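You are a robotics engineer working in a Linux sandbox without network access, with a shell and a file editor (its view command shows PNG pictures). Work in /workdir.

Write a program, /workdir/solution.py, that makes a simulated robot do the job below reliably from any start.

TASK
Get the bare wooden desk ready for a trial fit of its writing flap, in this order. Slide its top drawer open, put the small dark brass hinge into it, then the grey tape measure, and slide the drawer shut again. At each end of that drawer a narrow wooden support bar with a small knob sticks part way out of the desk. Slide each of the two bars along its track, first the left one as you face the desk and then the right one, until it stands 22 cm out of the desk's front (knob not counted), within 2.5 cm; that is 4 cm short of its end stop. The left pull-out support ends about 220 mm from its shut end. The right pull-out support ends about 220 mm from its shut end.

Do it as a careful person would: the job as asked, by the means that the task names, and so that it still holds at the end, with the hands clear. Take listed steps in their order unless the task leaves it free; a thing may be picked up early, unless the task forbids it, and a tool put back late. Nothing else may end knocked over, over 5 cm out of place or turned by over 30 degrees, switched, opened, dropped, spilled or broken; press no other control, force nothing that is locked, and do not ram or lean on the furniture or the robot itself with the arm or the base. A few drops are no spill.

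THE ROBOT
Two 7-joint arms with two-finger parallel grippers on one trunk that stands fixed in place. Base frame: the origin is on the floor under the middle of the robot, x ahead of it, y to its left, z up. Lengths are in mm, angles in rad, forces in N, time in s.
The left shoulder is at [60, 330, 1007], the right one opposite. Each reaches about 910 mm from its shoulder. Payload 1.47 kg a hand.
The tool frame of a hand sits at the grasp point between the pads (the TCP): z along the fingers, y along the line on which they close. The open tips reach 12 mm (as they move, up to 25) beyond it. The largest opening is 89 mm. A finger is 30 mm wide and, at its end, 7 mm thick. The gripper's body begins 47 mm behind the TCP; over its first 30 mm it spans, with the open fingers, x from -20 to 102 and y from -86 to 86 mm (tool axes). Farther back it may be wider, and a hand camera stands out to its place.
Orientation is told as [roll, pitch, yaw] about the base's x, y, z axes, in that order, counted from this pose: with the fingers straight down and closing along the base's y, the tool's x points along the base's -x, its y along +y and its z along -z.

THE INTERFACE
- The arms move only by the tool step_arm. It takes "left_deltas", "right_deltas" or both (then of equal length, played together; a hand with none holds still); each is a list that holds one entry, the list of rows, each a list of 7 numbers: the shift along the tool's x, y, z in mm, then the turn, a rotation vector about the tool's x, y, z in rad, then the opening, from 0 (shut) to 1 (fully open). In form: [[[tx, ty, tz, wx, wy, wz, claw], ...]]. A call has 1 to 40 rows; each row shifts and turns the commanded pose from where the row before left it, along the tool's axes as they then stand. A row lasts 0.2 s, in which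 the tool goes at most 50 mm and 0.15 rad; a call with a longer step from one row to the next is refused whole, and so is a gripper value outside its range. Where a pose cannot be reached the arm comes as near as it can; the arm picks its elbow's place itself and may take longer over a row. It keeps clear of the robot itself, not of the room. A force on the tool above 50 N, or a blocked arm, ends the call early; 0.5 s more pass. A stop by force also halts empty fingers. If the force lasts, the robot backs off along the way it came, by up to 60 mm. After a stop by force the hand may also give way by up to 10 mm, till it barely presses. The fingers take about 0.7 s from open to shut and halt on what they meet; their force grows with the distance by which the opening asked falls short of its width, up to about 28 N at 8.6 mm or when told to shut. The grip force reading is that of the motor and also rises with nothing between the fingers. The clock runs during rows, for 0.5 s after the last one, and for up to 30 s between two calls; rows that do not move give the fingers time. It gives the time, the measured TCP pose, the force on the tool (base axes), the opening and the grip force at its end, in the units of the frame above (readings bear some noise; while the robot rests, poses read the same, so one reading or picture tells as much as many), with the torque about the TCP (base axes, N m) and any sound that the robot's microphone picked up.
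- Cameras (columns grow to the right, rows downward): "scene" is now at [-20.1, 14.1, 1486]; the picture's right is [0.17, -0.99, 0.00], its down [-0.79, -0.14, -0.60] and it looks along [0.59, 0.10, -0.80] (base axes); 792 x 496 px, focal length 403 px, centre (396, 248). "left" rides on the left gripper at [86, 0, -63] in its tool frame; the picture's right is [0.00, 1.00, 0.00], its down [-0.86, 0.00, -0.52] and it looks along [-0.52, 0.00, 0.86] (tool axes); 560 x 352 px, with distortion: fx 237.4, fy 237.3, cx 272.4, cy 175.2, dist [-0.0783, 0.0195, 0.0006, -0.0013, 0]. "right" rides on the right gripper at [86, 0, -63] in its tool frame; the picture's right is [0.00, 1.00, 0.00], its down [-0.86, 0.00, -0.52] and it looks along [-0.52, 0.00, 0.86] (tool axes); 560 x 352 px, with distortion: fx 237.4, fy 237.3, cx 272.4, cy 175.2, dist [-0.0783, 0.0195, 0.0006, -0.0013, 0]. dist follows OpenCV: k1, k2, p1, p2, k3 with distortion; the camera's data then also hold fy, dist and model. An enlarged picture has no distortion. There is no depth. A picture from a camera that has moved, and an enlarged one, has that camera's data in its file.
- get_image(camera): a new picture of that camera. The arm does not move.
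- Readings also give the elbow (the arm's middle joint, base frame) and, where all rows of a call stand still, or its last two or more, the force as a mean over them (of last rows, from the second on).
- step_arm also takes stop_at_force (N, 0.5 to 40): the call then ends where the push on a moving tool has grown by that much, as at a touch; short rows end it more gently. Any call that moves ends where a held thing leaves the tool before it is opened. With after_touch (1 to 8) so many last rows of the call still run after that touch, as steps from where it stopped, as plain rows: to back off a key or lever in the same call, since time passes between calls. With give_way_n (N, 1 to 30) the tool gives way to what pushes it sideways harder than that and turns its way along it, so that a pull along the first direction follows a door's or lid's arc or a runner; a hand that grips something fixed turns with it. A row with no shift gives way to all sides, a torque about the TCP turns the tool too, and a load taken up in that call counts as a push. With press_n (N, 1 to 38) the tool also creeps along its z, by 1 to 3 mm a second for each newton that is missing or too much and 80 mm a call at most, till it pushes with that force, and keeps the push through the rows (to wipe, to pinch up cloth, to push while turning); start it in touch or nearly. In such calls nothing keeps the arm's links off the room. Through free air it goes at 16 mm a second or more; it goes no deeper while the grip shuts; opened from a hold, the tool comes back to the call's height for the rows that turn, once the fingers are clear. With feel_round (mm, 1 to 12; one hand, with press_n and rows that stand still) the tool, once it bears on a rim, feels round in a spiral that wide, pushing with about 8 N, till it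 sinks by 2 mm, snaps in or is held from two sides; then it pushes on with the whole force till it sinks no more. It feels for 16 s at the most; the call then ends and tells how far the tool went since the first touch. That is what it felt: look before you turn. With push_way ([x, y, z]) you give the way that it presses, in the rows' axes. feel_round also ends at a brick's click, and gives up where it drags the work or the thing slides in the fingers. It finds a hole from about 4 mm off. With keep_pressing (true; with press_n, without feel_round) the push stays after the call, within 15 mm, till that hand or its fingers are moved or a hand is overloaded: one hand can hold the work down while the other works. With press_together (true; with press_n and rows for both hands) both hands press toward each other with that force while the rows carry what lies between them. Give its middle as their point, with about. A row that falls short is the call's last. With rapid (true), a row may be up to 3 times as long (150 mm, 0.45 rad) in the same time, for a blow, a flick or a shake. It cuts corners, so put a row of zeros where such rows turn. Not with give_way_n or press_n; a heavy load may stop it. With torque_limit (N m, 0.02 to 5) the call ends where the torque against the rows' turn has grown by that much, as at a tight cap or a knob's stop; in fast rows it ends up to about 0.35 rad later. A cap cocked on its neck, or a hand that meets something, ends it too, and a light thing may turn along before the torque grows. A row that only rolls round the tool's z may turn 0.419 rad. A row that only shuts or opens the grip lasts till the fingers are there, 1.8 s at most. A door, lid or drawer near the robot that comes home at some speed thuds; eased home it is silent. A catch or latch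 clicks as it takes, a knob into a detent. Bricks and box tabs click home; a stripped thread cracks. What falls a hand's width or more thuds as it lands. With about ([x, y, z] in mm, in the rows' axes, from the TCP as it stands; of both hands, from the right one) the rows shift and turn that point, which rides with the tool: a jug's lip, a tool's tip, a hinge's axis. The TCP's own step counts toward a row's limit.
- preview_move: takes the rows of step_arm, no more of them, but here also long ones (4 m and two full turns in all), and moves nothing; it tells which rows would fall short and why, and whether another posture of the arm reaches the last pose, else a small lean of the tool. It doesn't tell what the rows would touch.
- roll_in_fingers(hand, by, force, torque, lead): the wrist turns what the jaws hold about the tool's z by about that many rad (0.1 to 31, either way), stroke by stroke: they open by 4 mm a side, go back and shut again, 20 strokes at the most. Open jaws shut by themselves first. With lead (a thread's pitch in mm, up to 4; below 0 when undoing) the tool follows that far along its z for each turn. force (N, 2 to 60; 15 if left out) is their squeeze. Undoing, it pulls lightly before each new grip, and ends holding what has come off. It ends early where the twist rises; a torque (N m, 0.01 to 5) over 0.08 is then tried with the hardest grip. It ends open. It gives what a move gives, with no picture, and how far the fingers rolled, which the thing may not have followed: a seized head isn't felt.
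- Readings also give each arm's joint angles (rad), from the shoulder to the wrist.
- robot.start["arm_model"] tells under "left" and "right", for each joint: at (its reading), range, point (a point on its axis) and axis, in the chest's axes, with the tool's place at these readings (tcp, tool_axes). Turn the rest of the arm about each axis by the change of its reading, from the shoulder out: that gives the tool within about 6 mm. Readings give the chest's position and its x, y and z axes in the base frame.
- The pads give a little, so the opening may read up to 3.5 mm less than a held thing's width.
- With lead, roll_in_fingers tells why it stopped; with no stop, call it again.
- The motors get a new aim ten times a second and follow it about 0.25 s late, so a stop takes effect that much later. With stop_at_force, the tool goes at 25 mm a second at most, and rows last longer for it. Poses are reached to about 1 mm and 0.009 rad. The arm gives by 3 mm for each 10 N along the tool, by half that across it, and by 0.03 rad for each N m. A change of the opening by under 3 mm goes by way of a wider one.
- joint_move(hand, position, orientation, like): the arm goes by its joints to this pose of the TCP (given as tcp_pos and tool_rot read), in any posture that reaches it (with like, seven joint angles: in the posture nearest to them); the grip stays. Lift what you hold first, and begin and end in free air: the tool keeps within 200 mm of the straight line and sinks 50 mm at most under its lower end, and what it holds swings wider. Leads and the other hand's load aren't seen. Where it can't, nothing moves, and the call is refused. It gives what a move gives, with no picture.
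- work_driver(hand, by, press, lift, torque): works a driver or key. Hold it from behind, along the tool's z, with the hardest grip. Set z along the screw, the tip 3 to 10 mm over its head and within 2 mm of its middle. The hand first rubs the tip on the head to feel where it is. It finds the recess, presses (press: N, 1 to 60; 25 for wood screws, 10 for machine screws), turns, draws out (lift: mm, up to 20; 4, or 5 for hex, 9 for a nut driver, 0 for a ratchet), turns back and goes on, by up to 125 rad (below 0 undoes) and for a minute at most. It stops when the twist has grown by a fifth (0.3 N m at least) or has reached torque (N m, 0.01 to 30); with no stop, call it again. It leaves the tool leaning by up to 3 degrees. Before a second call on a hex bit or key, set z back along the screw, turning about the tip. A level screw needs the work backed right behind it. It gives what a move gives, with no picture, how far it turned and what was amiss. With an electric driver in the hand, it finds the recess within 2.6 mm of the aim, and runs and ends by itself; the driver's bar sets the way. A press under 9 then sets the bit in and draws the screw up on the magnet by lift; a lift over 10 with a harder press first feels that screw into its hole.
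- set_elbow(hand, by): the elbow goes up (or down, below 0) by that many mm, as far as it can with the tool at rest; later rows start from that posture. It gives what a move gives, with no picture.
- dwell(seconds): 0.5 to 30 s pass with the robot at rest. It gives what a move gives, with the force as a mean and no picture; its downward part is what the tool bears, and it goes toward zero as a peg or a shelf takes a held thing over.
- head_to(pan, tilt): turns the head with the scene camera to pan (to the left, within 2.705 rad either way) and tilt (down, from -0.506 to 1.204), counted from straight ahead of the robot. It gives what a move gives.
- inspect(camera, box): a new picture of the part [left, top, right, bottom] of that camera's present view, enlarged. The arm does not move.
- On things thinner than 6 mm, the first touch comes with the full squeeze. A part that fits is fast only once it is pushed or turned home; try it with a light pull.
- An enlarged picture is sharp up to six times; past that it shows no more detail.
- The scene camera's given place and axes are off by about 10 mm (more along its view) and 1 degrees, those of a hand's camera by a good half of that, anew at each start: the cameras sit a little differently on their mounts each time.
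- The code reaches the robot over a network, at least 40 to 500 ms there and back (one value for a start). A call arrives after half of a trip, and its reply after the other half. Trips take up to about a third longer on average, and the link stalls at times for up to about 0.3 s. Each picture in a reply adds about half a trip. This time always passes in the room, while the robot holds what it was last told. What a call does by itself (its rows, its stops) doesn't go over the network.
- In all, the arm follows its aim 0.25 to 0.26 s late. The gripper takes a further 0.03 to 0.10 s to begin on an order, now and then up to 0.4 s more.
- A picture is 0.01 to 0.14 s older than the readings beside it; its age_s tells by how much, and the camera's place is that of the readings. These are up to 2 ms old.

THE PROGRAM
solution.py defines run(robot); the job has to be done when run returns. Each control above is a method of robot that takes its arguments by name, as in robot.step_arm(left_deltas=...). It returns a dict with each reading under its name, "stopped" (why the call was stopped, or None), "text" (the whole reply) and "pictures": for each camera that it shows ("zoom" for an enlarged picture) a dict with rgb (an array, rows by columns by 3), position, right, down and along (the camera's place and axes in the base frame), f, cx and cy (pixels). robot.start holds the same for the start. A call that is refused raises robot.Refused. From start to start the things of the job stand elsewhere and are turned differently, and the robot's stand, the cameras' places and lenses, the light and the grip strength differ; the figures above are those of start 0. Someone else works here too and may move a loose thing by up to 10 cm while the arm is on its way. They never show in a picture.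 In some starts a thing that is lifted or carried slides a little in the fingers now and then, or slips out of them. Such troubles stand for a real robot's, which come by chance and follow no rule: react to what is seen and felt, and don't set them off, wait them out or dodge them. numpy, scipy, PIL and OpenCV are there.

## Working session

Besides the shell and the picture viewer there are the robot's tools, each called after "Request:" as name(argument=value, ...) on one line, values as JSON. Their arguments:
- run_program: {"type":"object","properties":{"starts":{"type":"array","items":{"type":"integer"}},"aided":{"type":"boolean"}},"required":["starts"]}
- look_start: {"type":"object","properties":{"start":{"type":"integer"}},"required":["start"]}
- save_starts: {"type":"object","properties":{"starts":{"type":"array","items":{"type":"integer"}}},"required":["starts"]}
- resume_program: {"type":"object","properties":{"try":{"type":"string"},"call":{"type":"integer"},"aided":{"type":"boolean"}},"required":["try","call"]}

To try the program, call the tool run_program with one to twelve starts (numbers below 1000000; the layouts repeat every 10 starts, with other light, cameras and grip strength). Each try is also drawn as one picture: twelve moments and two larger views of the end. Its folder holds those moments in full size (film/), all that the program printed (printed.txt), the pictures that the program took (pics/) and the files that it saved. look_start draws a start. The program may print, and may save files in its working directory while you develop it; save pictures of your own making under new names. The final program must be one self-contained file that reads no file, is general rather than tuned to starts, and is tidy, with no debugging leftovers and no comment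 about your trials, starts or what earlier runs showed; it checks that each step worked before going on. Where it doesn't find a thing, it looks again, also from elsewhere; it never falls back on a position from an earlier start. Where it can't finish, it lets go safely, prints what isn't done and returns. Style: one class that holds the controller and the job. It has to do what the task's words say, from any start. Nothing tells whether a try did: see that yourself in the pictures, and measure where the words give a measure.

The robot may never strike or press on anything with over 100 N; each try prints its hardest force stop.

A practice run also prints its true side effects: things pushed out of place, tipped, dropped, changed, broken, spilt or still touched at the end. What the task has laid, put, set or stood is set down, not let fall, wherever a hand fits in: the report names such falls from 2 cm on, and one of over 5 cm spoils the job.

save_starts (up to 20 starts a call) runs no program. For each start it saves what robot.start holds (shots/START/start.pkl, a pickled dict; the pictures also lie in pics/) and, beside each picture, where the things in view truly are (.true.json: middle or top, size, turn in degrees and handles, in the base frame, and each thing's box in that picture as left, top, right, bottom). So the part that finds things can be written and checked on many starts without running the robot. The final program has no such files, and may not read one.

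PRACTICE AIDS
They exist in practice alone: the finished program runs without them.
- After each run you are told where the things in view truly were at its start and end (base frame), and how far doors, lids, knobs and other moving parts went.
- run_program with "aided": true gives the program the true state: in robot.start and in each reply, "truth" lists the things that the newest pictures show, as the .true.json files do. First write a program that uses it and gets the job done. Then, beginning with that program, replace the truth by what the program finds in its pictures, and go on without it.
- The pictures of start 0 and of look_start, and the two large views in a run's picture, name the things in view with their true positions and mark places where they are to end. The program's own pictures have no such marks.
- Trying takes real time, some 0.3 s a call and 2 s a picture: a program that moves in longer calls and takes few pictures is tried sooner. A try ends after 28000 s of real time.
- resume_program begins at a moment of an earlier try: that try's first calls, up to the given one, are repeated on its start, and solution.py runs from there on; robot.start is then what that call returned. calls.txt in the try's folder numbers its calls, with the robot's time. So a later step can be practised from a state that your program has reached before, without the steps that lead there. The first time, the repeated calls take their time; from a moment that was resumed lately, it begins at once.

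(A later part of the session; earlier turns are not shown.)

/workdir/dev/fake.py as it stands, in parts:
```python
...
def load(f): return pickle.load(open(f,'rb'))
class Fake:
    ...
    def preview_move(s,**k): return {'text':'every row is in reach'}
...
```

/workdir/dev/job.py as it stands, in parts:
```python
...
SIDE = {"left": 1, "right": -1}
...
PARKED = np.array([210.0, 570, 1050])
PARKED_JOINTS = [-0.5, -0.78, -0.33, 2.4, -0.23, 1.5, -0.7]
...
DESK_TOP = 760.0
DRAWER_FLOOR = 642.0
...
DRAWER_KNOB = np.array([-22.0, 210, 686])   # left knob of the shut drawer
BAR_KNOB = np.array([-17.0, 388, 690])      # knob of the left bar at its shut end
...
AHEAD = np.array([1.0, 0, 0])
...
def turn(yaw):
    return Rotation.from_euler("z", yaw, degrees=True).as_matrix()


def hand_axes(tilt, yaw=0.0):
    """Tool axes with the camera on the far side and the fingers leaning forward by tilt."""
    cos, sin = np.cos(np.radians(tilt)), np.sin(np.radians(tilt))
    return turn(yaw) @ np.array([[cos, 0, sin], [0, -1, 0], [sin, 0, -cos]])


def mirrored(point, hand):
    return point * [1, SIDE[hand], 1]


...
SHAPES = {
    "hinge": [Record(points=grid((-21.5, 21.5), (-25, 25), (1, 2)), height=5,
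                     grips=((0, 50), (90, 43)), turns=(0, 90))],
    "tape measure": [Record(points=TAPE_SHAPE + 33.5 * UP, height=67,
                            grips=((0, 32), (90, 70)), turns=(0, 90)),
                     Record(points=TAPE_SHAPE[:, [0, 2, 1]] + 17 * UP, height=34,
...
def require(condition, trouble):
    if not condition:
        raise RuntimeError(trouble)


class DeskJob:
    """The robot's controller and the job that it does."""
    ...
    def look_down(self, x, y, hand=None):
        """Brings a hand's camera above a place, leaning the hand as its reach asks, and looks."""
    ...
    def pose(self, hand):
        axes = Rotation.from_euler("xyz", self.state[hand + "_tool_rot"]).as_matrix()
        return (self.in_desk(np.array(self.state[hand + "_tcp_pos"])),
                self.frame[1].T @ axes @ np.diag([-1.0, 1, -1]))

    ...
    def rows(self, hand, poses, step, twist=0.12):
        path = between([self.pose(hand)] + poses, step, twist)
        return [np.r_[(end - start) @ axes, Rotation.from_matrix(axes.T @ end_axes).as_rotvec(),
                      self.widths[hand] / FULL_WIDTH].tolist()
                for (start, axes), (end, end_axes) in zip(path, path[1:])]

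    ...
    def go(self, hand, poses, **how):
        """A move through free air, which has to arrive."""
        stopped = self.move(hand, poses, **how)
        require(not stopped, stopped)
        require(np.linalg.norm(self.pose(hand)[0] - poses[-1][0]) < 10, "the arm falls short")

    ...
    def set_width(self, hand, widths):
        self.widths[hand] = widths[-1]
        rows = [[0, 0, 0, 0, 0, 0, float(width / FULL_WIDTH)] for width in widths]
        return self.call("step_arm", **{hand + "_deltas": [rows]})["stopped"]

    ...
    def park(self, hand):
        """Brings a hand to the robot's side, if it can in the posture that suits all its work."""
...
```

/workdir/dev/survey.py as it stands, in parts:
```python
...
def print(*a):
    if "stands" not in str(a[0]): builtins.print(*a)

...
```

```bash
cd /workdir && cat dev/survey.py; cat v/brief.py; d=$(find . -maxdepth 2 -name '025_start73' | head -1); echo $d; cat $d/calls.txt | cut -c1-200 | head -60; cat $d/printed.txt | cut -c1-220 | head -80
```

```text
class Virtual(DeskJob):
    """Practice scaffold: plays the job's poses for an imagined desk through preview_move."""
    def __init__(self, robot, state, x, y, yaw=0):
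        super().__init__(robot); self.state = dict(state); self.real = DeskJob(robot); self.real.state = dict(state)
        self.frame = self.real.frame = (np.array([x, y, 0.0]), turn(yaw))
        self.at = {h: self.real.pose(h) for h in SIDE}; self.path = []; self.notes = []; self.bars = {h: 100 for h in SIDE}; self.stowed = {}
    def pose(self, hand): return self.at[hand]
    def move(self, hand, poses, width=None, step=40, **feel):
        import sys
        f = sys._getframe(1)
        while f.f_code.co_name in ("go", "touch"): f = f.f_back
        self.path += [(p, f.f_code.co_name) for p in poses]; self.at[hand] = poses[-1]
    def touch(self, hand, pose, step=2, force=3):
        import sys
        who = sys._getframe(1).f_code.co_name; self.move(hand, [pose])
        return who in ("slide_drawer", "carry") or (who == "grasp" and step == 2)
    def set_width(self, hand, widths): self.widths[hand] = widths[-1]
    def pinch(self, hand, size, tolerance): self.held = hand
    def look(self, hand, calibrate=False): return None
    def reachable(self, hand, poses):
        return self.preview(hand, [p for p, _ in self.path if hand == self.busy] + ([] if hand == self.busy else [self.ready_pose(hand)]) + list(poses)) is None
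    def preview(self, hand, poses):
        rows = self.real.rows(hand, poses, np.inf, np.inf)
        text = self.robot.preview_move(**{hand + "_deltas": [rows]})["text"]
        return None if "every row is in reach" in text else text
    def park(self, hand):
        import re
        text = self.preview(hand, [p for p, _ in self.path])
        if text:
            n = int(re.search(r"row (\d+)", text)[1]); why = re.search(r"\(row \d+: ([^;]*); short by (\S+)", text)
            self.notes.append(f"{self.label}/{hand[0]}/{self.path[n - 1][1]}{n}:{'body' if 'body' in why[1] else 'posture' if 'posture' in why[1] else why[1][:14]} {float(why[2]):.0f}")
        self.path = []; self.at[hand] = self.real.pose(hand)
    def see_drawer_knob(self, hand, knob, out):
        self.look_down(25 - out, knob[1], hand); return knob - out * AHEAD
    def see_bar_knob(self, hand, out):
        knob = mirrored(BAR_KNOB, hand); self.look_down(knob[0] - out - 15, knob[1], hand)
        seen = self.bars[hand]; self.bars[hand] = 220
        return knob - seen * AHEAD
    def notice(self, view, name):
        for n, y, x in (("hinge", 90, 90), ("tape measure", 0, 90), ("dish", 250, 105)):
            self.things[n] = Record(place=np.array([-90, y, DRAWER_FLOOR] if n in self.stowed else [x, y, DESK_TOP], float), yaw=0.0, shape=SHAPES[n][0], score=1)
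        return True
    def locate(self, view, name, known=None): return known
    def carry(self, plan):
        super().carry(plan); self.stowed[plan.kind[0]] = 1
    def find(self):
        for hand in SIDE:
            knob = mirrored(DRAWER_KNOB, hand); self.look_down(60, knob[1], hand); self.see_drawer_knob(hand, knob, 0)
    def play(self):
        for self.label, step in (("find", self.find), ("open", self.open_drawer), ("hinge", partial(self.stow, "hinge")), ("tape", partial(self.stow, "tape measure")),
                                 ("shut", partial(self.slide_drawer, 0.0, 12)), ("L", partial(self.slide_bar, "left")), ("R", partial(self.slide_bar, "right"))):
            if ONLY and self.label not in ONLY: continue
            try: step()
            except RuntimeError as e: self.notes.append(f"{self.label}!{e}")
            self.carrying = False; self.withdraw()
        return self.notes

import builtins
def print(*a):
    if "stands" not in str(a[0]): builtins.print(*a)

def run(robot):
    J = DeskJob(robot)
    for hand in SIDE:
        place, axes = J.pose(hand); J.go(hand, [(mirrored(np.array([340, max(SIDE[hand] * place[1], 200), 1050]), hand), axes)]); J.park(hand)
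    for x, y, yaw in LAYOUTS:
        notes = Virtual(robot, J.state, x, y, yaw).play()
        if notes: print(x, y, yaw, " ".join(notes))
    print("done", len(LAYOUTS))
import sys,re
for d in sys.argv[1:]:
    print('#####',d); L=open(d+'/log.txt').read().split('\n'); on=False; last=None
    for i,l in enumerate(L):
        if l.startswith('== put the hinge'): on=True
        if l.startswith('== shut'): on=False
        if 'heard' in l: print('   HEARD',l[:60],l[l.index("['heard"):])
        if not on: continue
        if l.startswith('=='): name='hinge' if 'hinge' in l else 'tape'; continue
        if l.startswith('--') or l.startswith('PRINT') or 'plan' in l or 'reachable' in l and 'False' in l or 'REFUSED' in l: print(l[:150].replace("'",''))
        elif 'pic ' in l: pic=l.split()[1]; grasp='grasp' in l
        elif 'see '+name in l:
            m=re.findall(r'\[([^\]]*)\]',l)
            if len(m)==2:
                a,b=[[float(x) for x in k.split()] for k in m]; e=((a[0]-b[0])**2+(a[1]-b[1])**2)**.5
                ya=float(re.search(r'yaw (\S+)',l)[1]); yb=float(l.split('] ')[-1].split()[0]); dy=(ya-yb+90)%180-90
                if grasp or e>3.5 or abs(dy)>3 or 'weak' in l or a[2]<700: print('  p'+pic,'G' if grasp else ' ',l[8:150].replace(' measure',''))
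        elif 'pinch' in l or 'drag_clear' in l and 'let_go' not in l or 'limit' in l or 'left the tool' in l: print('  ',l[:135])
./runs/025_start73
1 2.3 s step_arm
2 5.8 s joint_move
3 6.9 s step_arm
4 10.0 s joint_move
5 11.5 s head_to
6 11.9 s get_image
7 14.3 s step_arm
8 17.7 s step_arm
9 18.1 s get_image
10 19.6 s step_arm
11 20.0 s get_image
12 23.6 s step_arm
13 25.4 s joint_move
14 28.9 s step_arm
15 31.4 s step_arm
16 31.7 s get_image
17 34.0 s step_arm
18 34.4 s get_image
19 37.0 s step_arm
20 38.8 s joint_move
21 40.9 s step_arm
22 44.6 s step_arm
23 45.0 s get_image
24 47.6 s step_arm
25 50.1 s step_arm
26 51.3 s step_arm
27 55.5 s step_arm
28 59.2 s step_arm
29 60.7 s step_arm
30 62.0 s step_arm
31 63.1 s step_arm
32 64.2 s step_arm
33 65.3 s step_arm
34 66.4 s step_arm
35 67.6 s step_arm
36 68.7 s step_arm
37 70.2 s step_arm
38 71.4 s step_arm
39 73.0 s step_arm
40 74.1 s step_arm
41 75.2 s step_arm
42 76.3 s step_arm
43 77.4 s step_arm
44 78.5 s step_arm
45 79.5 s step_arm
46 80.6 s step_arm
47 81.7 s step_arm
48 82.8 s step_arm
49 83.9 s step_arm
50 85.0 s step_arm
Trying to open the top drawer: the arm falls short.
Trying to park the left hand: the arm falls short.
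Trying to park the left hand: the arm falls short.
Trying to park the left hand: the arm falls short.
Trying to open the top drawer: the arm falls short.
Trying to park the left hand: the arm falls short.
Trying to park the left hand: the arm falls short.
Trying to park the left hand: the arm falls short.
Trying to open the top drawer: the arm falls short.
Trying to park the left hand: the arm falls short.
Trying to park the left hand: the arm falls short.
Trying to park the left hand: the arm falls short.
Not done: open the top drawer; put the hinge into the drawer; put the tape measure into the drawer; shut the top drawer; slide the left bar out; slide the right bar out.
```

```bash
cd /workdir && sed -n 1,70p runs/025_start73/log.txt | cut -c1-200; ls runs | tail -20; ls runs/025_start73 runs/025_start73/film; for d in runs/0*; do if [ -f $d/log.txt ]; then echo $d $(grep -m1 '   frame' $d/log.txt | cut -c1-50); fi; done | awk '{print $3,$4,$5,$6,$7,$8,$9, $1}' | sort | awk '{k=substr($NF,length($NF),1); if(!(k in s)){s[k]=1; print}}'
```

```text
== find the desk
  1 t2 find_desk l [ 339.7  200.4 1049.8] tilt 0 yaw 171 w88.7 F [0.2 0.1 0. ]  
  2 t6 find_desk/park l [ 296.2  530.3 1049.6] tilt 0 yaw -9 w88.7 F [0.4 0.4 0.3]  
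  3 t7 find_desk r [ 339.1 -280.5 1049.6] tilt 0 yaw 171 w89.0 F [ 0.1 -0.2 -0.3]  
  4 t10 find_desk/park r [ 118.2 -596.1 1050.3] tilt 0 yaw -9 w89.0 F [-0.5  0.5 -0.9]  
  pic 0 scene ['find_desk', 'see_desk', 'picture']
    fit see_desk [ 618.5 -113.2    9.6   -6.8] 0.63
  7 t14 find_desk/look_down/take_up l [-339.8  404.4 1048.9] tilt 0 yaw 7 w88.7 F [-0.5 -0.5  0.4]  
  8 t18 find_desk/look_down l [ 36.  211.  886.2] tilt 40 yaw 0 w88.7 F [ 0.3 -0.4 -0.3]  
  pic 1 left ['look_down', 'look', 'picture']
    fit calibrate [ 1.8  3.  -5.1  0.2] 0.61
    fit see_edge [-31.2  -2.5] 0.41
 10 t20 find_desk/see_drawer_knob/look_down l [ -6.9 211.1 884.8] tilt 37 yaw 0 w88.7 F [-0.6  0.1 -0.5]  
  pic 2 left ['look_down', 'look', 'picture']
    fit calibrate [ 0.9  2.6 -4.7  0.2] 0.67
    fit see_edge [ 0.4 -2.4] 0.43
    fit see_drawer_knob [-0.  10.4] 0.36
 12 t24 take_up/withdraw/leave l [-307.2  406.1 1049.1] tilt 1 yaw 6 w88.7 F [0.3 0.5 0.3]  
 13 t25 withdraw/leave/park l [-364.7  601.4 1049.8] tilt 0 yaw -2 w88.7 F [ 0.8  0.6 -0.7]  
 14 t29 find_desk/look_down/take_up r [-228.9 -250.  1049.3] tilt 0 yaw 7 w89.0 F [ 1.5 -0.1  0.6]  
 15 t31 find_desk/look_down r [  14.8 -208.2  886.6] tilt 29 yaw -0 w89.0 F [0.4 0.3 0.5]  
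  pic 3 right ['look_down', 'look', 'picture']
    fit calibrate [ 1.6 -2.2 -1.6 -0. ] 0.61
    fit see_edge [-15.1  -1.4] 0.57
 17 t34 find_desk/see_drawer_knob/look_down r [ -29.2 -209.4  883.5] tilt 23 yaw -0 w89.0 F [ 0.2 -0.4  0.4]  
  pic 4 right ['look_down', 'look', 'picture']
    fit calibrate [ 2.1 -2.4  0.1 -0.3] 0.64
    fit see_edge [ 0.3 -2. ] 0.57
    fit see_drawer_knob [-0.  10.5] 0.54
 19 t37 withdraw/leave r [-213.9 -267.8 1051. ] tilt 0 yaw 9 w89.0 F [-0.2  1.3 -0.8]  
 20 t39 withdraw/leave/park r [-381.5 -562.2 1050.1] tilt 0 yaw -0 w89.0 F [-0.8 -0.2 -0.5]  
   frame [581.5 -99.    0. ] yaw -8.87 out 0.0 {}
== open the top drawer
 21 t41 see_drawer_knob/look_down/take_up l [-313.3  385.8 1049.5] tilt 0 yaw 9 w88.7 F [1.1 0.1 0.1]  
 22 t45 slide_drawer/see_drawer_knob/look_down l [ -6.3 209.7 886.8] tilt 37 yaw 0 w88.7 F [-0.4 -0.4 -0.1]  
  pic 5 left ['look_down', 'look', 'picture']
    fit calibrate [ 1.5  2.1 -4.4  0.1] 0.68
    fit see_edge [ 0.6 -0.1] 0.42
    fit see_drawer_knob [ 0.1 -0.5] 0.34
 24 t48 open_drawer/slide_drawer l [-44.  211.2 692.6] tilt 45 yaw 0 w61.8 F [ 0.7  0.9 -0.4]  
 25 t50 open_drawer/slide_drawer/touch l [-26.4 209.  693.6] tilt 45 yaw 0 w61.8 F [-0.9 -0.2  0.5] stopped in row 8 (left hand): touch; the commanded pose now lies on th 
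 26 t51 open_drawer/slide_drawer l [-31.9 209.9 692.4] tilt 45 yaw 0 w61.8 F [-1.1 -0.1  0.6]  
 27 t56 slide_drawer/pinch/set_width l [-31.3 208.6 693.3] tilt 45 yaw -0 w32.3 F [ 1.  -2.3 -0.5]  
 28 t59 open_drawer/slide_drawer l [-234.4  209.2  693.5] tilt 45 yaw 0 w32.3 F [ 4.8 -1.4  0.2]  
 29 t61 slide_drawer/let_go/set_width l [-236.9  209.8  693.5] tilt 45 yaw 0 w61.8 F [ 0.5 -0.8  0.1]  
 30 t62 open_drawer/slide_drawer/let_go l [-243.3  209.8  707.5] tilt 45 yaw 0 w61.8 F [ 0.5 -0.2  0.6]  
PRINT Trying to open the top drawer: the arm falls short.
 31 t63 leave/let_go/set_width l [-243.4  209.8  707.8] tilt 45 yaw 0 w61.8 F [0.5 0.3 0.5]  
 32 t64 withdraw/leave/let_go l [-243.3  209.8  707.8] tilt 45 yaw 0 w61.8 F [ 0.3 -0.3  0.2]  
PRINT Trying to park the left hand: the arm falls short.
 33 t65 leave/let_go/set_width l [-243.3  209.8  707.8] tilt 45 yaw 0 w61.8 F [-0.5 -0.4 -0.4]  
 34 t66 withdraw/leave/let_go l [-243.3  209.8  707.8] tilt 45 yaw 0 w61.8 F [-0.3  0.   0. ]  
PRINT Trying to park the left hand: the arm falls short.
 35 t68 leave/let_go/set_width l [-243.3  209.8  707.8] tilt 45 yaw 0 w61.8 F [-0.2  0.1  0.1]  
 36 t69 withdraw/leave/let_go l [-243.3  209.8  707.8] tilt 45 yaw 0 w61.8 F [-0.6  0.6  0.1]  
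PRINT Trying to park the left hand: the arm falls short.
   frame [581.5 -99.    0. ] yaw -8.87 out 202.5 {}
== open the top drawer
 37 t70 slide_drawer/see_drawer_knob/look_down l [-244.   209.8  726.4] tilt 42 yaw 0 w88.7 F [-0.4  0.2  0.6]  
PRINT Trying to open the top drawer: the arm falls short.
 38 t71 leave/let_go/set_width l [-244.   209.8  726.3] tilt 42 yaw 0 w88.7 F [0.4 0.3 1. ]  
 39 t73 withdraw/leave/let_go l [-249.5  209.7  740.7] tilt 42 yaw 0 w88.7 F [ 0.2  0.4 -0.7]  
PRINT Trying to park the left hand: the arm falls short.
 40 t74 leave/let_go/set_width l [-249.5  209.8  740.7] tilt 42 yaw 0 w88.7 F [ 0.1 -0.1  0. ]  
 41 t75 withdraw/leave/let_go l [-249.5  209.8  740.7] tilt 42 yaw 0 w88.7 F [-0.8  0.3  0. ]  
PRINT Trying to park the left hand: the arm falls short.
 42 t76 leave/let_go/set_width l [-249.5  209.7  740.7] tilt 42 yaw 0 w88.7 F [ 1. -1.  0.]  
 43 t77 withdraw/leave/let_go l [-249.5  209.8  740.7] tilt 42 yaw 0 w88.7 F [-0.2 -1.3  0.6]  
PRINT Trying to park the left hand: the arm falls short.
   frame [581.5 -99.    0. ] yaw -8.87 out 202.5 {}
023_start52
023_start56
023_start60
023_start61
023_start62
024_start52
024_start60
024_start70
024_start72
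024_start73
024_start78
024_start80
024_start82
025_start64
025_start65
025_start66
025_start73
026_start73
027_start9
028_start9
runs/025_start73:
calls.txt
film
film.png
log.txt
p00.pkl
p01.pkl
p02.pkl
p03.pkl
p04.pkl
p05.pkl
pics
printed.txt
solution.py

runs/025_start73/film:
00_0s.png
01_6s.png
02_12s.png
03_18s.png
04_29s.png
05_35s.png
06_48s.png
07_56s.png
08_68s.png
09_73s.png
10_84s.png
11_85s.png
       runs/008_start20
       runs/008_start21
       runs/008_start22
       runs/008_start23
       runs/008_start24
       runs/008_start25
       runs/008_start26
       runs/008_start27
       runs/008_start28
       runs/008_start29
```

```bash
cd /workdir && for d in runs/01[0-9]_* runs/02[0-4]_*; do if [ -f $d/log.txt ]; then echo $d $(grep -m1 '   frame' $d/log.txt | cut -c1-50); fi; done | grep frame | awk '{k=substr($1,length($1),1); if(!(k in s)){s[k]=1; print}}'; cat runs/026_start73/solution.py | tail -50; cat runs/026_start73/printed.txt | cut -c1-400
```

```text
runs/013_start20 frame [641.9 214.2 0. ] yaw 0.01 out 0.0 {'to
runs/014_start23 frame [589.2 -7.9 0. ] yaw -0.11 out 0.0 {'t
runs/014_start26 frame [741.2 222.6 0. ] yaw 0.01 out 0.0 {'to
runs/014_start27 frame [690.5 -69. 0. ] yaw 0.07 out 0.0 {'to
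runs/014_start28 frame [655.6 99.4 0. ] yaw -0.19 out 0.0 {'t
runs/014_start29 frame [741. 297.6 0. ] yaw -0.05 out 0.0 {'t
runs/015_start31 frame [711.7 151.2 0. ] yaw 0.17 out 0.0 {'to
runs/015_start32 frame [690.6 62.4 0. ] yaw -0.01 out 0.0 {'t
runs/015_start34 frame [690.8 -83.5 0. ] yaw -0.11 out 0.0 {'t
runs/015_start35 frame [689.3 298.2 0. ] yaw 0.02 out 0.0 {'to
    def park(self, hand):
        """Brings a hand to the robot's side, if it can in the posture that suits all its work."""
        place = mirrored(PARKED, hand)
        for _ in range(3):
            with suppress(self.robot.Refused):
                self.call("joint_move", hand=hand, position=place.tolist(),
                          orientation=[0, 0, np.pi], like=PARKED_JOINTS)
                return
        self.go(hand, [(self.in_desk(place), self.ready_pose(hand)[1])])

    def leave(self, hand):
        """Sets down or releases whatever a hand holds, and parks it."""
        if self.carrying:
            self.carrying = False
            self.touch(hand, raised(self.pose(hand), DRAWER_FLOOR - self.pose(hand)[0][2]),
                       step=3, force=4)
        place = self.pose(hand)[0]
        if place[2] < FREE_HEIGHT - 15:
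            width = self.state[hand + "_grip_width"] + (12 if self.widths[hand] == 0 else 0)
            on_knob = place[0] < -self.drawer_out or abs(place[1]) > 355
            self.let_go(hand, min(width, FULL_WIDTH), back=12 if on_knob else 0)
        self.go(hand, [self.ready_pose(hand)], width=FULL_WIDTH)
        self.park(hand)
        self.busy = None

    def withdraw(self):
        for _ in range(3):
            try:
                if self.busy:
                    self.leave(self.busy)
            except (RuntimeError, self.robot.Refused) as trouble:
                print(f"Trying to park the {self.busy} hand: {trouble}.")


def run(robot):
    DeskJob(robot).run()

def run(robot):
    np.set_printoptions(precision=2, suppress=True)
    J = DeskJob(robot); J.frame = (np.array([589.8, -8, 0]), np.eye(3)); J.widths["left"] = 62
    show = lambda t: print(t, J.pose("left")[0], J.state["left_joint angles"], J.state["left_elbow"])
    show("start")
    place, axes = J.pose("left")
    for name, poses in (("as is", [(place + [-12, 0, 30], axes), (np.r_[place[0] - 12, place[1], 885], hand_axes(10))]),
                        ("turn early", [(place + [-12, 0, 30], hand_axes(30)), (np.r_[place[0] - 12, place[1], 885], hand_axes(0))])):
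        print(name, robot.preview_move(left_deltas=[J.rows("left", poses, 30)])["text"][:600])
    r = J.call("set_elbow", hand="left", by=150); print(r["text"][:200]); show("elbow up")
    poses = [(place + [-12, 0, 30], axes), (np.r_[place[0] - 12, place[1], 885], hand_axes(10))]
    print(robot.preview_move(left_deltas=[J.rows("left", poses, 30)])["text"][:600])
    r = J.call("step_arm", left_deltas=[J.rows("left", poses, 30)]); print(r["text"][:700]); show("moved")
start [-236.   209.7  693.5] [-1.649, -1.028, 2.697, 2.934, 0.436, -1.056, 1.03] [106.5, 61.3, 1118.9]
as is left hand would fall short: row 2, 3 (row 2: the arm would meet the robot's body; short by 16.0 mm and 0.0 rad; another posture of the arm reaches the last pose)
turn early left hand would fall short: row 5, 6 (row 5: the arm can't take that pose from this posture; short by 7.0 mm and 0.017 rad; another posture of the arm reaches the last pose)
time: 60.7
left_tcp_pos: [353.8, 201.5, 693.7]
left_tool_rot: [0.0, 0.789, -3.136]
left_ft_force: [-1.0, 0.2, 0.0]
left_moment: [-0.02, 0.01, 0.02]
left_grip_width: 61.8
left_grasp_force: 0.1
left_joi
elbow up [-236.   209.5  693.7] [-1.913, -0.956, 2.896, 2.906, 0.548, -1.15, 0.785] [159.4, 77.8, 1132.2]
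left hand would fall short: row 1, 2, 5 (row 1: the arm would meet the robot's body; short by 10.0 mm and 0.0 rad; another posture of the arm reaches the last pose)
time: 62.2
left_tcp_pos: [350.6, 201.8, 698.5]
left_tool_rot: [0.002, 0.789, -3.136]
left_ft_force: [-1.2, -0.6, -0.6]
left_moment: [0.01, 0.0, -0.01]
left_grip_width: 61.8
left_grasp_force: 0.0
left_joint angles: [-1.901, -0.937, 2.897, 2.923, 0.557, -1.147, 0.785]
left_elbow: [155.9, 84.3, 1140.5]
left hand out of reach, approached as far as the arm can: row 1 (row 1: the arm would meet the robot's body; short by 10.0 mm and 0.0 rad)
right_tcp_pos: [210.1, -569.9, 1049.9]
right_tool_rot: [0.0, 0.0, -3.138]
right_ft_force: [-0.1, 0.2, -1.1]
right_moment: [-0.02, 0.0, -0.01]
right_grip_width: 89.0
right_grasp_force: 0.0
right_joint angles: [-0.483, -0.742, -0.368, 2.381, -0.246, 1.471, -0.73
moved [-239.2  209.8  698.5] [-1.901, -0.937, 2.897, 2.923, 0.557, -1.147, 0.785] [155.9, 84.3, 1140.5]
```

View /workdir/runs/025_start73/film.png

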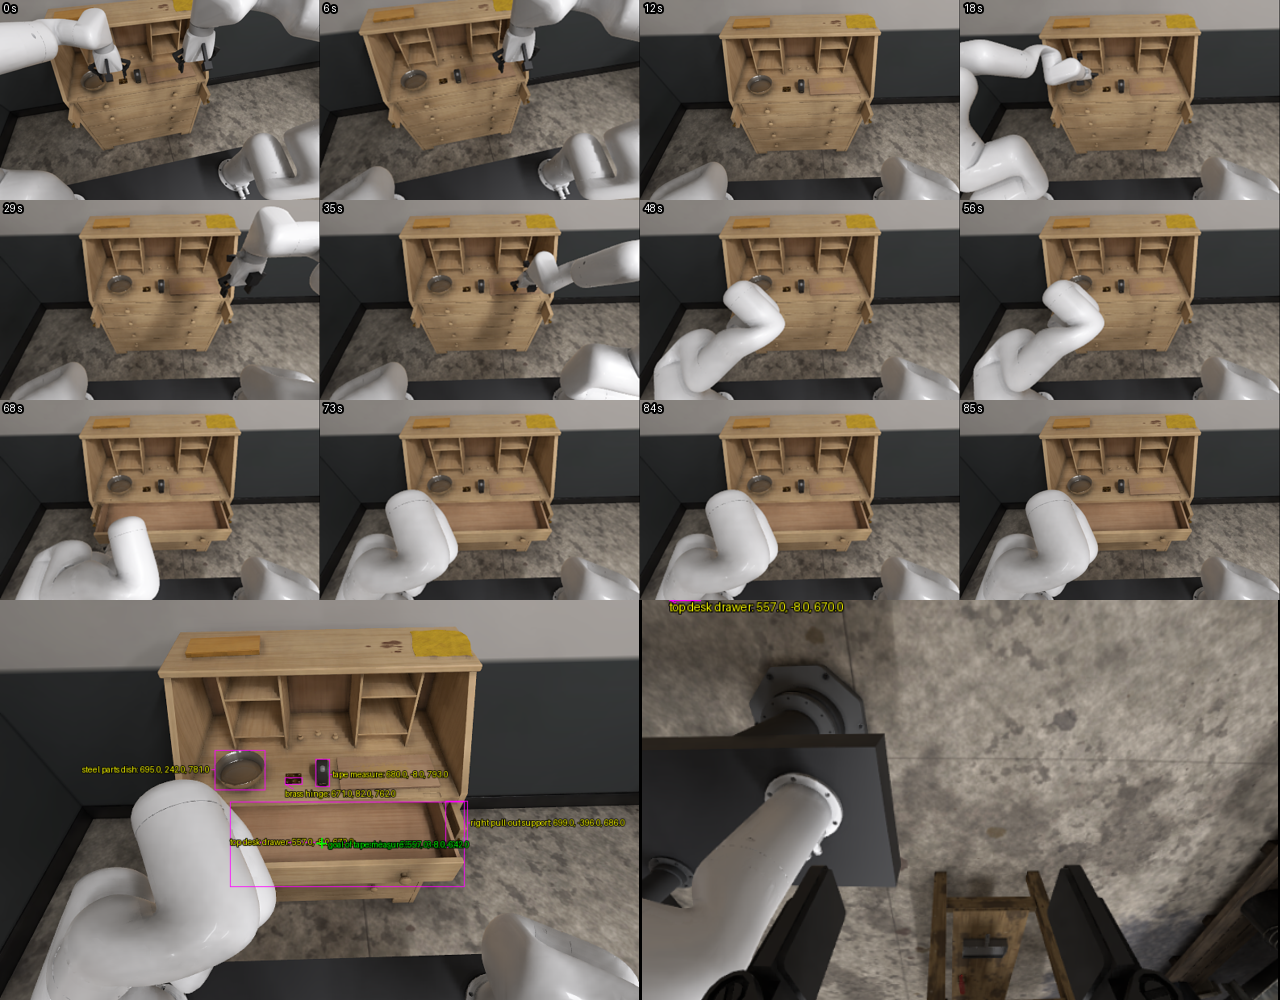

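```bash
cd /workdir && cat > v/joints.py <<'E'
import sys,pickle,glob,numpy as np
np.set_printoptions(precision=2,suppress=True,linewidth=200)
for d in sys.argv[1:]:
    print('##',d)
    for f in sorted(glob.glob(d+'/p*.pkl')):
        p=pickle.load(open(f,'rb')); st=p['st']
        if 'left_tcp_pos' not in st: continue
        for h in ('left','right'):
            t=np.array(st[h+'_tcp_pos'])
            if t[2]<1000: print(f[-7:-4],h[0],t.round(0),'tilt %.0f'%np.degrees(st[h+'_tool_rot'][1]),np.array(st[h+'_joint angles']),np.array(st[h+'_elbow']).round(0),p['who'][0])
E
python3 v/joints.py runs/025_start73 runs/014_start23 runs/014_start26 runs/015_start34
```

```text
## runs/025_start73
p01 l [679.  92. 886.] tilt 40 [-0.42  0.39  0.64  2.06 -1.47  0.31  1.49] [ 212.  364. 1260.] look_down
p02 l [606. 101. 885.] tilt 37 [-0.47  0.17  0.69  2.31 -1.32  0.24  1.44] [ 155.  340. 1288.] look_down
p03 r [ 578. -318.  887.] tilt 29 [-0.19  0.22  0.35  2.23 -0.57  0.23  0.62] [ 175. -333. 1281.] look_down
p04 r [ 519. -312.  884.] tilt 23 [-0.27  0.06  0.47  2.39 -0.28  0.31  0.41] [ 128. -325. 1293.] look_down
p05 l [608. 109. 887.] tilt 37 [-1.88 -0.21  2.1   2.45 -0.31 -0.04  0.6 ] [ 132.  261. 1288.] look_down
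## runs/014_start23
p01 l [616. 177. 886.] tilt 35 [-0.33  0.27  0.57  2.19 -1.17  0.28  1.26] [ 182.  343. 1275.] look_down
p02 l [574. 177. 886.] tilt 31 [-0.39  0.15  0.66  2.33 -0.93  0.27  1.1 ] [ 149.  331. 1292.] look_down
p03 r [ 617. -241.  889.] tilt 34 [-0.33  0.21  0.42  2.27 -0.9   0.14  0.92] [ 170. -345. 1286.] look_down
p04 r [ 572. -245.  886.] tilt 29 [-0.44  0.07  0.56  2.43 -0.55  0.17  0.62] [ 130. -332. 1295.] look_down
p05 l [571. 203. 884.] tilt 30 [-0.46  0.12  0.67  2.37 -0.79  0.23  0.92] [ 140.  333. 1292.] look_down
p06 l [334. 202. 885.] tilt 10 [-1.13 -0.66  1.22  2.44 -2.35 -0.92  2.72] [  34.  161. 1251.] look_down
p07 r [676. -11. 886.] tilt 40 [ 0.05  0.63  0.58  1.7  -1.34  0.62  1.49] [ 267. -292. 1217.] look_down
p08 r [656.  -7. 885.] tilt 40 [ 0.06  0.59  0.58  1.76 -1.35  0.62  1.54] [ 256. -289. 1226.] look_down
p09 l [656.  79. 883.] tilt 40 [-0.15  0.51  0.63  1.91 -1.43  0.5   1.54] [ 240.  326. 1243.] look_down
p10 l [679.  81. 800.] tilt 12 [-0.14  0.9   0.74  1.49 -0.86  0.89  0.89] [ 320.  327. 1161.] grasp
p11 l [421.  82. 886.] tilt 20 [-0.44 -0.3   1.13  2.55  0.11  0.46  0.61] [  22.  258. 1295.] look_down
p12 r [672. -11. 887.] tilt 40 [ 0.04  0.62  0.59  1.71 -1.33  0.62  1.49] [ 265. -289. 1221.] look_down
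p13 r [655.  -8. 886.] tilt 40 [ 0.05  0.58  0.59  1.77 -1.36  0.61  1.54] [ 254. -290. 1227.] look_down
p14 r [678. -10. 858.] tilt 12 [ 0.02  0.91  0.78  1.28 -0.81  1.06  0.9 ] [ 317. -286. 1153.] grasp
p15 r [427. -18. 884.] tilt 24 [-0.36  0.01  1.13  2.39 -0.64  0.52  1.3 ] [ 102. -294. 1300.] look_down
p16 l [334. 201. 884.] tilt 10 [-0.07 -0.71  0.62  2.86  0.45  0.77  0.15] [ -98.  288. 1256.] look_down
p17 l [566. 203. 886.] tilt 29 [ 2.03 -0.39 -1.77  2.32 -1.21  0.48  1.19] [ 159.  416. 1274.] look_down
p18 l [357. 384. 884.] tilt 10 [-0.31 -0.61  0.12  2.88  0.16  0.71 -0.32] [ -54.  285. 1276.] look_down
p19 l [267. 382. 885.] tilt 10 [ 0.09 -1.26 -0.47  3.1  -0.48  1.12  0.07] [-203.  376. 1143.] look_down
p20 r [ 352. -396.  887.] tilt 10 [-0.32 -0.64  0.08  2.89  0.14  0.72 -0.34] [ -64. -285. 1276.] look_down
p21 r [ 266. -394.  886.] tilt 10 [ 0.13 -1.29 -0.58  3.08 -0.59  1.16  0.1 ] [-204. -393. 1132.] look_down
## runs/014_start26
p01 l [780. 451. 887.] tilt 40 [-0.36  0.64  0.23  1.71  0.09  0.12 -0.3 ] [ 265.  395. 1211.] look_down
p02 l [741. 450. 884.] tilt 40 [-0.44  0.55  0.29  1.9   0.1   0.02 -0.34] [ 243.  401. 1231.] look_down
p03 l [784.  31. 885.] tilt 40 [ 0.78  0.9  -0.5   1.34  0.06  0.36  0.54] [ 261.  166. 1154.] look_down
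p04 l [740.  29. 886.] tilt 40 [ 0.9   0.78 -0.56  1.57  0.02  0.27  0.59] [ 229.  163. 1183.] look_down
p05 l [736.  10. 883.] tilt 40 [ 0.18  0.77  0.41  1.45 -1.17  0.58  1.29] [ 288.  267. 1186.] look_down
p06 l [485.  13. 885.] tilt 29 [ 0.24  0.14  0.47  2.25 -0.87  0.51  1.42] [ 141.  286. 1290.] look_down
p07 l [823. 225. 886.] tilt 40 [ 0.01  0.77  0.14  1.45 -0.6   0.27  0.61] [ 303.  321. 1178.] look_down
p08 l [807. 223. 883.] tilt 40 [ 0.02  0.72  0.13  1.54 -0.67  0.23  0.69] [ 291.  320. 1191.] look_down
p09 l [806. 310. 886.] tilt 40 [-0.2   0.7   0.23  1.6  -0.61  0.18  0.49] [ 286.  362. 1195.] look_down
p10 l [822. 314. 799.] tilt 50 [ 0.12  0.96 -0.25  1.55 -0.58 -0.29  0.7 ] [ 328.  310. 1133.] grasp
p11 l [635. 313. 885.] tilt 36 [-0.25  0.23  0.2   2.29 -0.61  0.01  0.55] [ 175.  349. 1281.] look_down
p12 l [825. 220. 885.] tilt 40 [ 0.01  0.78  0.15  1.44 -0.62  0.27  0.62] [ 302.  318. 1179.] look_down
p13 l [807. 222. 884.] tilt 41 [ 0.04  0.72  0.1   1.54 -0.65  0.21  0.68] [ 292.  314. 1191.] look_down
p14 l [829. 222. 858.] tilt 30 [-0.05  0.9   0.29  1.24 -0.54  0.55  0.48] [ 322.  325. 1148.] grasp
p15 l [627. 213. 886.] tilt 35 [ 0.15  0.23 -0.01  2.23 -0.85  0.11  0.96] [ 178.  314. 1283.] look_down
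p16 l [482.  13. 889.] tilt 29 [-1.16 -0.35  1.87  2.33 -0.04  0.34  0.82] [  59.  203. 1278.] look_down
p17 l [738.  12. 885.] tilt 40 [-2.12 -0.86  2.45  1.53  0.28  0.31  0.44] [ 214.  136. 1170.] look_down
p18 l [540. 609. 886.] tilt 32 [-0.29  0.18 -0.27  2.22  0.96  0.41 -1.38] [ 156.  375. 1288.] look_down
p19 l [436. 609. 885.] tilt 23 [-0.27 -0.05 -0.42  2.45  0.53  0.47 -1.14] [  88.  361. 1302.] look_down
p20 r [ 528. -167.  884.] tilt 27 [-0.65  0.01  0.98  2.45 -0.58  0.29  0.86] [ 114. -314. 1303.] look_down
p21 r [ 424. -166.  886.] tilt 16 [-0.43 -0.43  0.94  2.65  0.41  0.53  0.18] [  -7. -252. 1285.] look_down
## runs/015_start34
p01 l [716. 126. 887.] tilt 40 [-0.03  0.55  0.37  1.78 -1.19  0.36  1.28] [ 256.  317. 1231.] look_down
p02 l [691. 124. 885.] tilt 40 [-0.    0.49  0.34  1.87 -1.27  0.33  1.38] [ 239.  313. 1244.] look_down
p03 r [ 728. -300.  886.] tilt 40 [-0.06  0.47  0.04  1.97 -0.57  0.01  0.56] [ 240. -337. 1245.] look_down
p04 r [ 691. -296.  886.] tilt 40 [ 0.05  0.37 -0.09  2.12 -0.62 -0.07  0.62] [ 216. -326. 1261.] look_down
p05 l [690. 126. 884.] tilt 40 [-0.08  0.5   0.43  1.87 -1.29  0.36  1.38] [ 242.  322. 1242.] look_down
p06 l [417. 127. 886.] tilt 17 [ 0.2  -0.24  0.37  2.62 -0.15  0.5   0.69] [  34.  317. 1304.] look_down
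p07 r [717. -83. 889.] tilt 40 [ 0.04  0.6   0.39  1.71 -1.21  0.42  1.32] [ 261. -302. 1222.] look_down
p08 r [754. -82. 885.] tilt 40 [ 0.06  0.71  0.39  1.54 -1.15  0.47  1.22] [ 287. -298. 1198.] look_down
p09 l [755.   5. 885.] tilt 40 [ 0.19  0.83  0.42  1.35 -1.13  0.6   1.23] [ 302.  262. 1168.] look_down
p10 l [772.   6. 800.] tilt 50 [ 0.33  0.99  0.16  1.29 -1.56  0.4   1.72] [ 315.  232. 1124.] grasp
p11 l [594.   6. 885.] tilt 39 [ 0.28  0.39  0.34  1.98 -1.25  0.49  1.62] [ 205.  269. 1261.] look_down
p12 r [720. -83. 884.] tilt 40 [ 0.04  0.62  0.39  1.69 -1.2   0.43  1.31] [ 269. -301. 1218.] look_down
p13 r [755. -83. 887.] tilt 40 [ 0.04  0.72  0.4   1.54 -1.14  0.47  1.2 ] [ 287. -300. 1197.] look_down
p14 r [777. -83. 858.] tilt 30 [ 0.02  0.89  0.5   1.3  -0.92  0.66  0.91] [ 318. -298. 1153.] grasp
p15 r [574. -92. 884.] tilt 34 [-0.02  0.23  0.47  2.2  -1.08  0.38  1.37] [ 174. -310. 1281.] look_down
p16 l [412. 126. 884.] tilt 16 [-0.3  -0.35  0.91  2.62  0.23  0.52  0.42] [   4.  270. 1294.] look_down
p17 l [689. 126. 886.] tilt 40 [-2.25 -0.52  2.55  2.   -0.04  0.05  0.5 ] [ 196.  206. 1241.] look_down
p18 l [465. 306. 885.] tilt 17 [-0.28 -0.28  0.37  2.68  0.17  0.43 -0.05] [  30.  301. 1303.] look_down
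p19 l [367. 305. 884.] tilt 10 [-0.15 -0.61  0.27  2.87  0.21  0.69 -0.07] [ -60.  297. 1275.] look_down
p20 r [ 468. -471.  884.] tilt 20 [-0.31 -0.18 -0.04  2.61  0.28  0.4  -0.59] [  61. -331. 1304.] look_down
p21 r [ 365. -470.  884.] tilt 10 [-0.68 -0.46  0.23  2.77  0.29  0.69 -0.68] [   2. -270. 1292.] look_down
```

```bash
cd /workdir && cat > dev/exp1.py <<'E'

def run(robot):
    np.set_printoptions(precision=2, suppress=True)
    J = DeskJob(robot); J.frame = (np.array([589.8, -8, 0]), np.eye(3)); J.widths["left"] = 62; J.busy = "left"
    show = lambda t: print(t, J.pose("left")[0], J.state["left_joint angles"], J.state["left_elbow"])
    def pv(name, poses, step=30):
        t = robot.preview_move(left_deltas=[J.rows("left", poses, step, 0.12 if step < 100 else np.inf)[:40]])["text"]
        print(name, "|", t[:230])
    show("start")
    knob = DRAWER_KNOB.copy()
    for tilt in (45, 35, 25):
        for out in (205, 180):
            axes = hand_axes(tilt)
            grip = knob + [-9, 0, 7]; end = grip - out * AHEAD
            poses = [(knob + [-28, 0, 30], axes), (grip, axes), (end, axes), (end + [-12, 0, 30], axes), (np.r_[end[0] - 12, end[1], 885], hand_axes(10))]
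            pv(f"tilt {tilt} out {out} long", poses, np.inf)
            pv(f"tilt {tilt} out {out} 40", poses, 40)
E
cat dev/job.py dev/exp1.py > solution.py
```

```text
(no output)
```

Request:
resume_program(try="025_start73", call=23)

```text
start 73: the program ran to its end; ended at 48 s after 12 calls; force stops 0; side effects: none; picture: runs/029_start73/film.png
truly, at the start (base frame, mm): top desk drawer middle [761.0, -8.0, 670.0], slid to 0.0 (shut 0.0, open 300.0); brass hinge middle [671.0, 82.0, 762.0], turned 180.0 degrees; tape measure middle [680.0, -8.0, 793.0], turned 180.0 degrees; left pull-out support middle [699.0, 380.0, 686.0], slid to 100.0 (shut 0.0, open 260.0); right pull-out support middle [699.0, -396.0, 686.0], slid to 100.0 (shut 0.0, open 260.0); steel parts dish middle [695.0, 242.0, 781.0], turned 180.0 degrees; small wooden knob middle [869.0, 61.0, 770.0], turned 180.0 degrees; dusty shelf board middle [695.0, -208.0, 764.0], turned -89.0 degrees; small wooden knob middle [889.0, 1.0, 770.0], turned 180.0 degrees; small wooden knob middle [868.0, -59.0, 770.0], turned 180.0 degrees; dyed sample board middle [910.0, 262.0, 1067.0], turned -87.0 degrees
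truly, at the end (base frame, mm): top desk drawer middle [761.0, -8.0, 670.0], slid to 0.0 (shut 0.0, open 300.0); brass hinge middle [671.0, 82.0, 762.0], turned 180.0 degrees; tape measure middle [680.0, -8.0, 793.0], turned 180.0 degrees; left pull-out support middle [699.0, 380.0, 686.0], slid to 100.0 (shut 0.0, open 260.0); right pull-out support middle [699.0, -396.0, 686.0], slid to 100.0 (shut 0.0, open 260.0); steel parts dish middle [695.0, 242.0, 781.0], turned 180.0 degrees; small wooden knob middle [869.0, 61.0, 770.0], turned 180.0 degrees; dyed sample board middle [910.0, 262.0, 1067.0], turned -87.0 degrees; small wooden knob middle [889.0, 1.0, 770.0], turned 180.0 degrees; small wooden knob middle [868.0, -59.0, 770.0], turned 180.0 degrees; dusty shelf board middle [695.0, -208.0, 764.0], turned -89.0 degrees
truly, parts that move: top desk drawer slides from 0 (shut) to 300 (open) mm: 0 at the start, 0 to 0 on the way, 0 at the end; left pull-out support slides from 0 (shut) to 260 (open) mm: 100 at the start, 100 to 100 on the way, 100 at the end; right pull-out support slides from 0 (shut) to 260 (open) mm: 100 at the start, 100 to 100 on the way, 100 at the end; second desk drawer slides from 0 (shut) to 300 (open) mm: 0 at the start, 0 to 0 on the way, 0 at the end
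start [ -6.1 211.1 886.6] [-1.89, -0.215, 2.108, 2.452, -0.309, -0.044, 0.609] [131.9, 261.0, 1289.8]
tilt 45 out 205 long | every row is in reach
tilt 45 out 205 40 | every row is in reach
tilt 45 out 180 long | every row is in reach
tilt 45 out 180 40 | every row is in reach
tilt 35 out 205 long | every row is in reach
tilt 35 out 205 40 | every row is in reach
tilt 35 out 180 long | every row is in reach
tilt 35 out 180 40 | every row is in reach
tilt 25 out 205 long | every row is in reach
tilt 25 out 205 40 | every row is in reach
tilt 25 out 180 long | every row is in reach
tilt 25 out 180 40 | every row is in reach
```

```bash
cd /workdir && cat > dev/air.py <<'E'


class Air(DeskJob):
    """Practice scaffold: plays the job's motions in free air, for an imagined desk."""
    def __init__(self, robot, state, x, y, yaw=0):
        super().__init__(robot); self.state = dict(state)
        self.frame = (np.array([x, y, 0.0]), turn(yaw)); self.bars = {h: 100 for h in SIDE}; self.stowed = {}; self.notes = []
    def call(self, control, **a):
        import traceback
        try: r = super().call(control, **a)
        except self.robot.Refused as e:
            log("REFUSED", control, e); raise
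        h = a.get("hand") or next((h for h in SIDE if h + "_deltas" in a), None)
        who = [f.name for f in traceback.extract_stack()[:-1] if f.name not in ("run", "attempt", "<genexpr>", "move", "go", "play")][-3:]
        p, R = self.pose(h)
        log("t%.0f %s %s" % (self.state["time"], "/".join(who), h[0]), p.round(0), "tilt %.0f" % np.degrees(np.arccos(min(1, -R[2, 2]))),
            np.array(self.state[h + "_joint angles"]), np.array(self.state[h + "_elbow"]).round(0), (r.get("stopped") or "")[:70],
            *[l[:200] for l in r["text"].split("\n") if "out of reach" in l])
        return r
    def touch(self, hand, pose, step=2, force=3):
        import sys
        who = sys._getframe(1).f_code.co_name
        meets = who in ("slide_drawer", "carry") or (who == "grasp" and step == 2)
        way = pose[0] - self.pose(hand)[0]
        if meets: pose = (pose[0] - way / np.linalg.norm(way) * {"slide_drawer": 9, "carry": 15, "grasp": 5}[who], pose[1])
        require(not super().touch(hand, pose, step, force), "real contact")
        require(np.linalg.norm(self.pose(hand)[0] - pose[0]) < 6, "touch falls short")
        return meets
    def pinch(self, hand, size, tolerance):
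        self.set_width(hand, [*np.linspace(self.widths[hand], size, len(np.arange(self.widths[hand] - 3.2, size - 10, -3.2)) + 1)])
    def look(self, hand, calibrate=False): return None
    def see_drawer_knob(self, hand, knob, out):
        self.look_down(25 - out, knob[1], hand); return knob - out * AHEAD
    def see_bar_knob(self, hand, out):
        knob = mirrored(BAR_KNOB, hand); self.look_down(knob[0] - out - 15, knob[1], hand)
        if out > 200: self.bars[hand] = out
        return knob - self.bars[hand] * AHEAD
    def notice(self, view, name):
        for n, y, x in (("hinge", 90, 70), ("tape measure", 0, 70), ("dish", 250, 105)):
            self.things[n] = Record(place=np.array([-90, y, DRAWER_FLOOR] if n in self.stowed else [x, y, DESK_TOP], float), yaw=0.0, shape=SHAPES[n][0], score=1)
        return True
    def locate(self, view, name, known=None): return known
    def carry(self, plan):
        super().carry(plan); self.stowed[plan.kind[0]] = 1
    def find_desk(self):
        for hand in SIDE:
            knob = mirrored(DRAWER_KNOB, hand); self.look_down(60, knob[1], hand); self.see_drawer_knob(hand, knob, 0)
    def attempt(self, label, step):
        log("==", label)
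        if any(s in label for s in SKIP): return True
        return super().attempt(label, step)

import builtins
np.set_printoptions(precision=2, suppress=True, linewidth=200)
LOG = open("log.txt", "w", buffering=1)
NOTES = []
def log(*a): builtins.print(*a, file=LOG)
def print(*a):
    log("PRINT", *a)
    if "stands" not in a[0] and "is done" not in a[0]: NOTES.append(a[0].replace("Trying to ", "").replace("the ", "")[:60])

def run(robot):
    J = DeskJob(robot)
    for hand in SIDE:
        place, axes = J.pose(hand); J.go(hand, [(mirrored(np.array([340, max(SIDE[hand] * place[1], 200), 1050]), hand), axes)]); J.park(hand)
    state = J.state
    for x, y, yaw in LAYOUTS:
        log("#####", x, y, yaw); NOTES.clear()
        A = Air(robot, state, x, y, yaw); A.run()
        if A.busy:
            try: A.call("joint_move", hand=A.busy, position=mirrored(PARKED, A.busy).tolist(), orientation=[0, 0, np.pi], like=PARKED_JOINTS)
            except robot.Refused as e: builtins.print("stuck", x, y, e); return
        state = A.state
        if NOTES: builtins.print(x, y, yaw, " | ".join(NOTES[:3]), "..." + NOTES[-1][:9] if len(NOTES) > 3 else "")
    builtins.print("done", len(LAYOUTS))
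E
(cat dev/job.py dev/air.py; echo 'SKIP=["find","put"]; LAYOUTS=[(x,y,0) for x in (590,565,610) for y in (-8,-45,30,-83,67,142,217,298)]') > solution.py
```

```text
(no output)
```

Request:
run_program(starts=[9])

```text
start 9: the program ran to its end; ended at 3726 s after 1318 calls; force stops 0; side effects: none; picture: runs/030_start9/film.png
truly, at the start (base frame, mm): top desk drawer middle [911.0, 298.0, 670.0], slid to 0.0 (shut 0.0, open 300.0); brass hinge middle [821.0, 388.0, 762.0], turned 180.0 degrees; tape measure middle [830.0, 298.0, 793.0], turned 180.0 degrees; left pull-out support middle [849.0, 686.0, 686.0], slid to 100.0 (shut 0.0, open 260.0); right pull-out support middle [849.0, -90.0, 686.0], slid to 100.0 (shut 0.0, open 260.0)
truly, at the end (base frame, mm): top desk drawer middle [911.0, 298.0, 670.0], slid to 0.0 (shut 0.0, open 300.0); brass hinge middle [821.0, 388.0, 762.0], turned 180.0 degrees; tape measure middle [830.0, 298.0, 793.0], turned 180.0 degrees; left pull-out support middle [849.0, 686.0, 686.0], slid to 100.0 (shut 0.0, open 260.0); right pull-out support middle [849.0, -90.0, 686.0], slid to 100.0 (shut 0.0, open 260.0)
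truly, parts that move: top desk drawer slides from 0 (shut) to 300 (open) mm: 0 at the start, 0 to 0 on the way, 0 at the end; left pull-out support slides from 0 (shut) to 260 (open) mm: 100 at the start, 100 to 100 on the way, 100 at the end; right pull-out support slides from 0 (shut) to 260 (open) mm: 100 at the start, 100 to 100 on the way, 100 at the end; second desk drawer slides from 0 (shut) to 300 (open) mm: 0 at the start, 0 to 0 on the way, 0 at the end
565 217 0 open top drawer: stopped in row 2 (left hand): arm was block | park left hand: stopped in row 1 (left hand): arm was blocke | park left hand: stopped in row 1 (left hand): arm was blocke ...park left
610 30 0 slide left bar out: stopped in row 3 (left hand): arm was bl 
done 24
```

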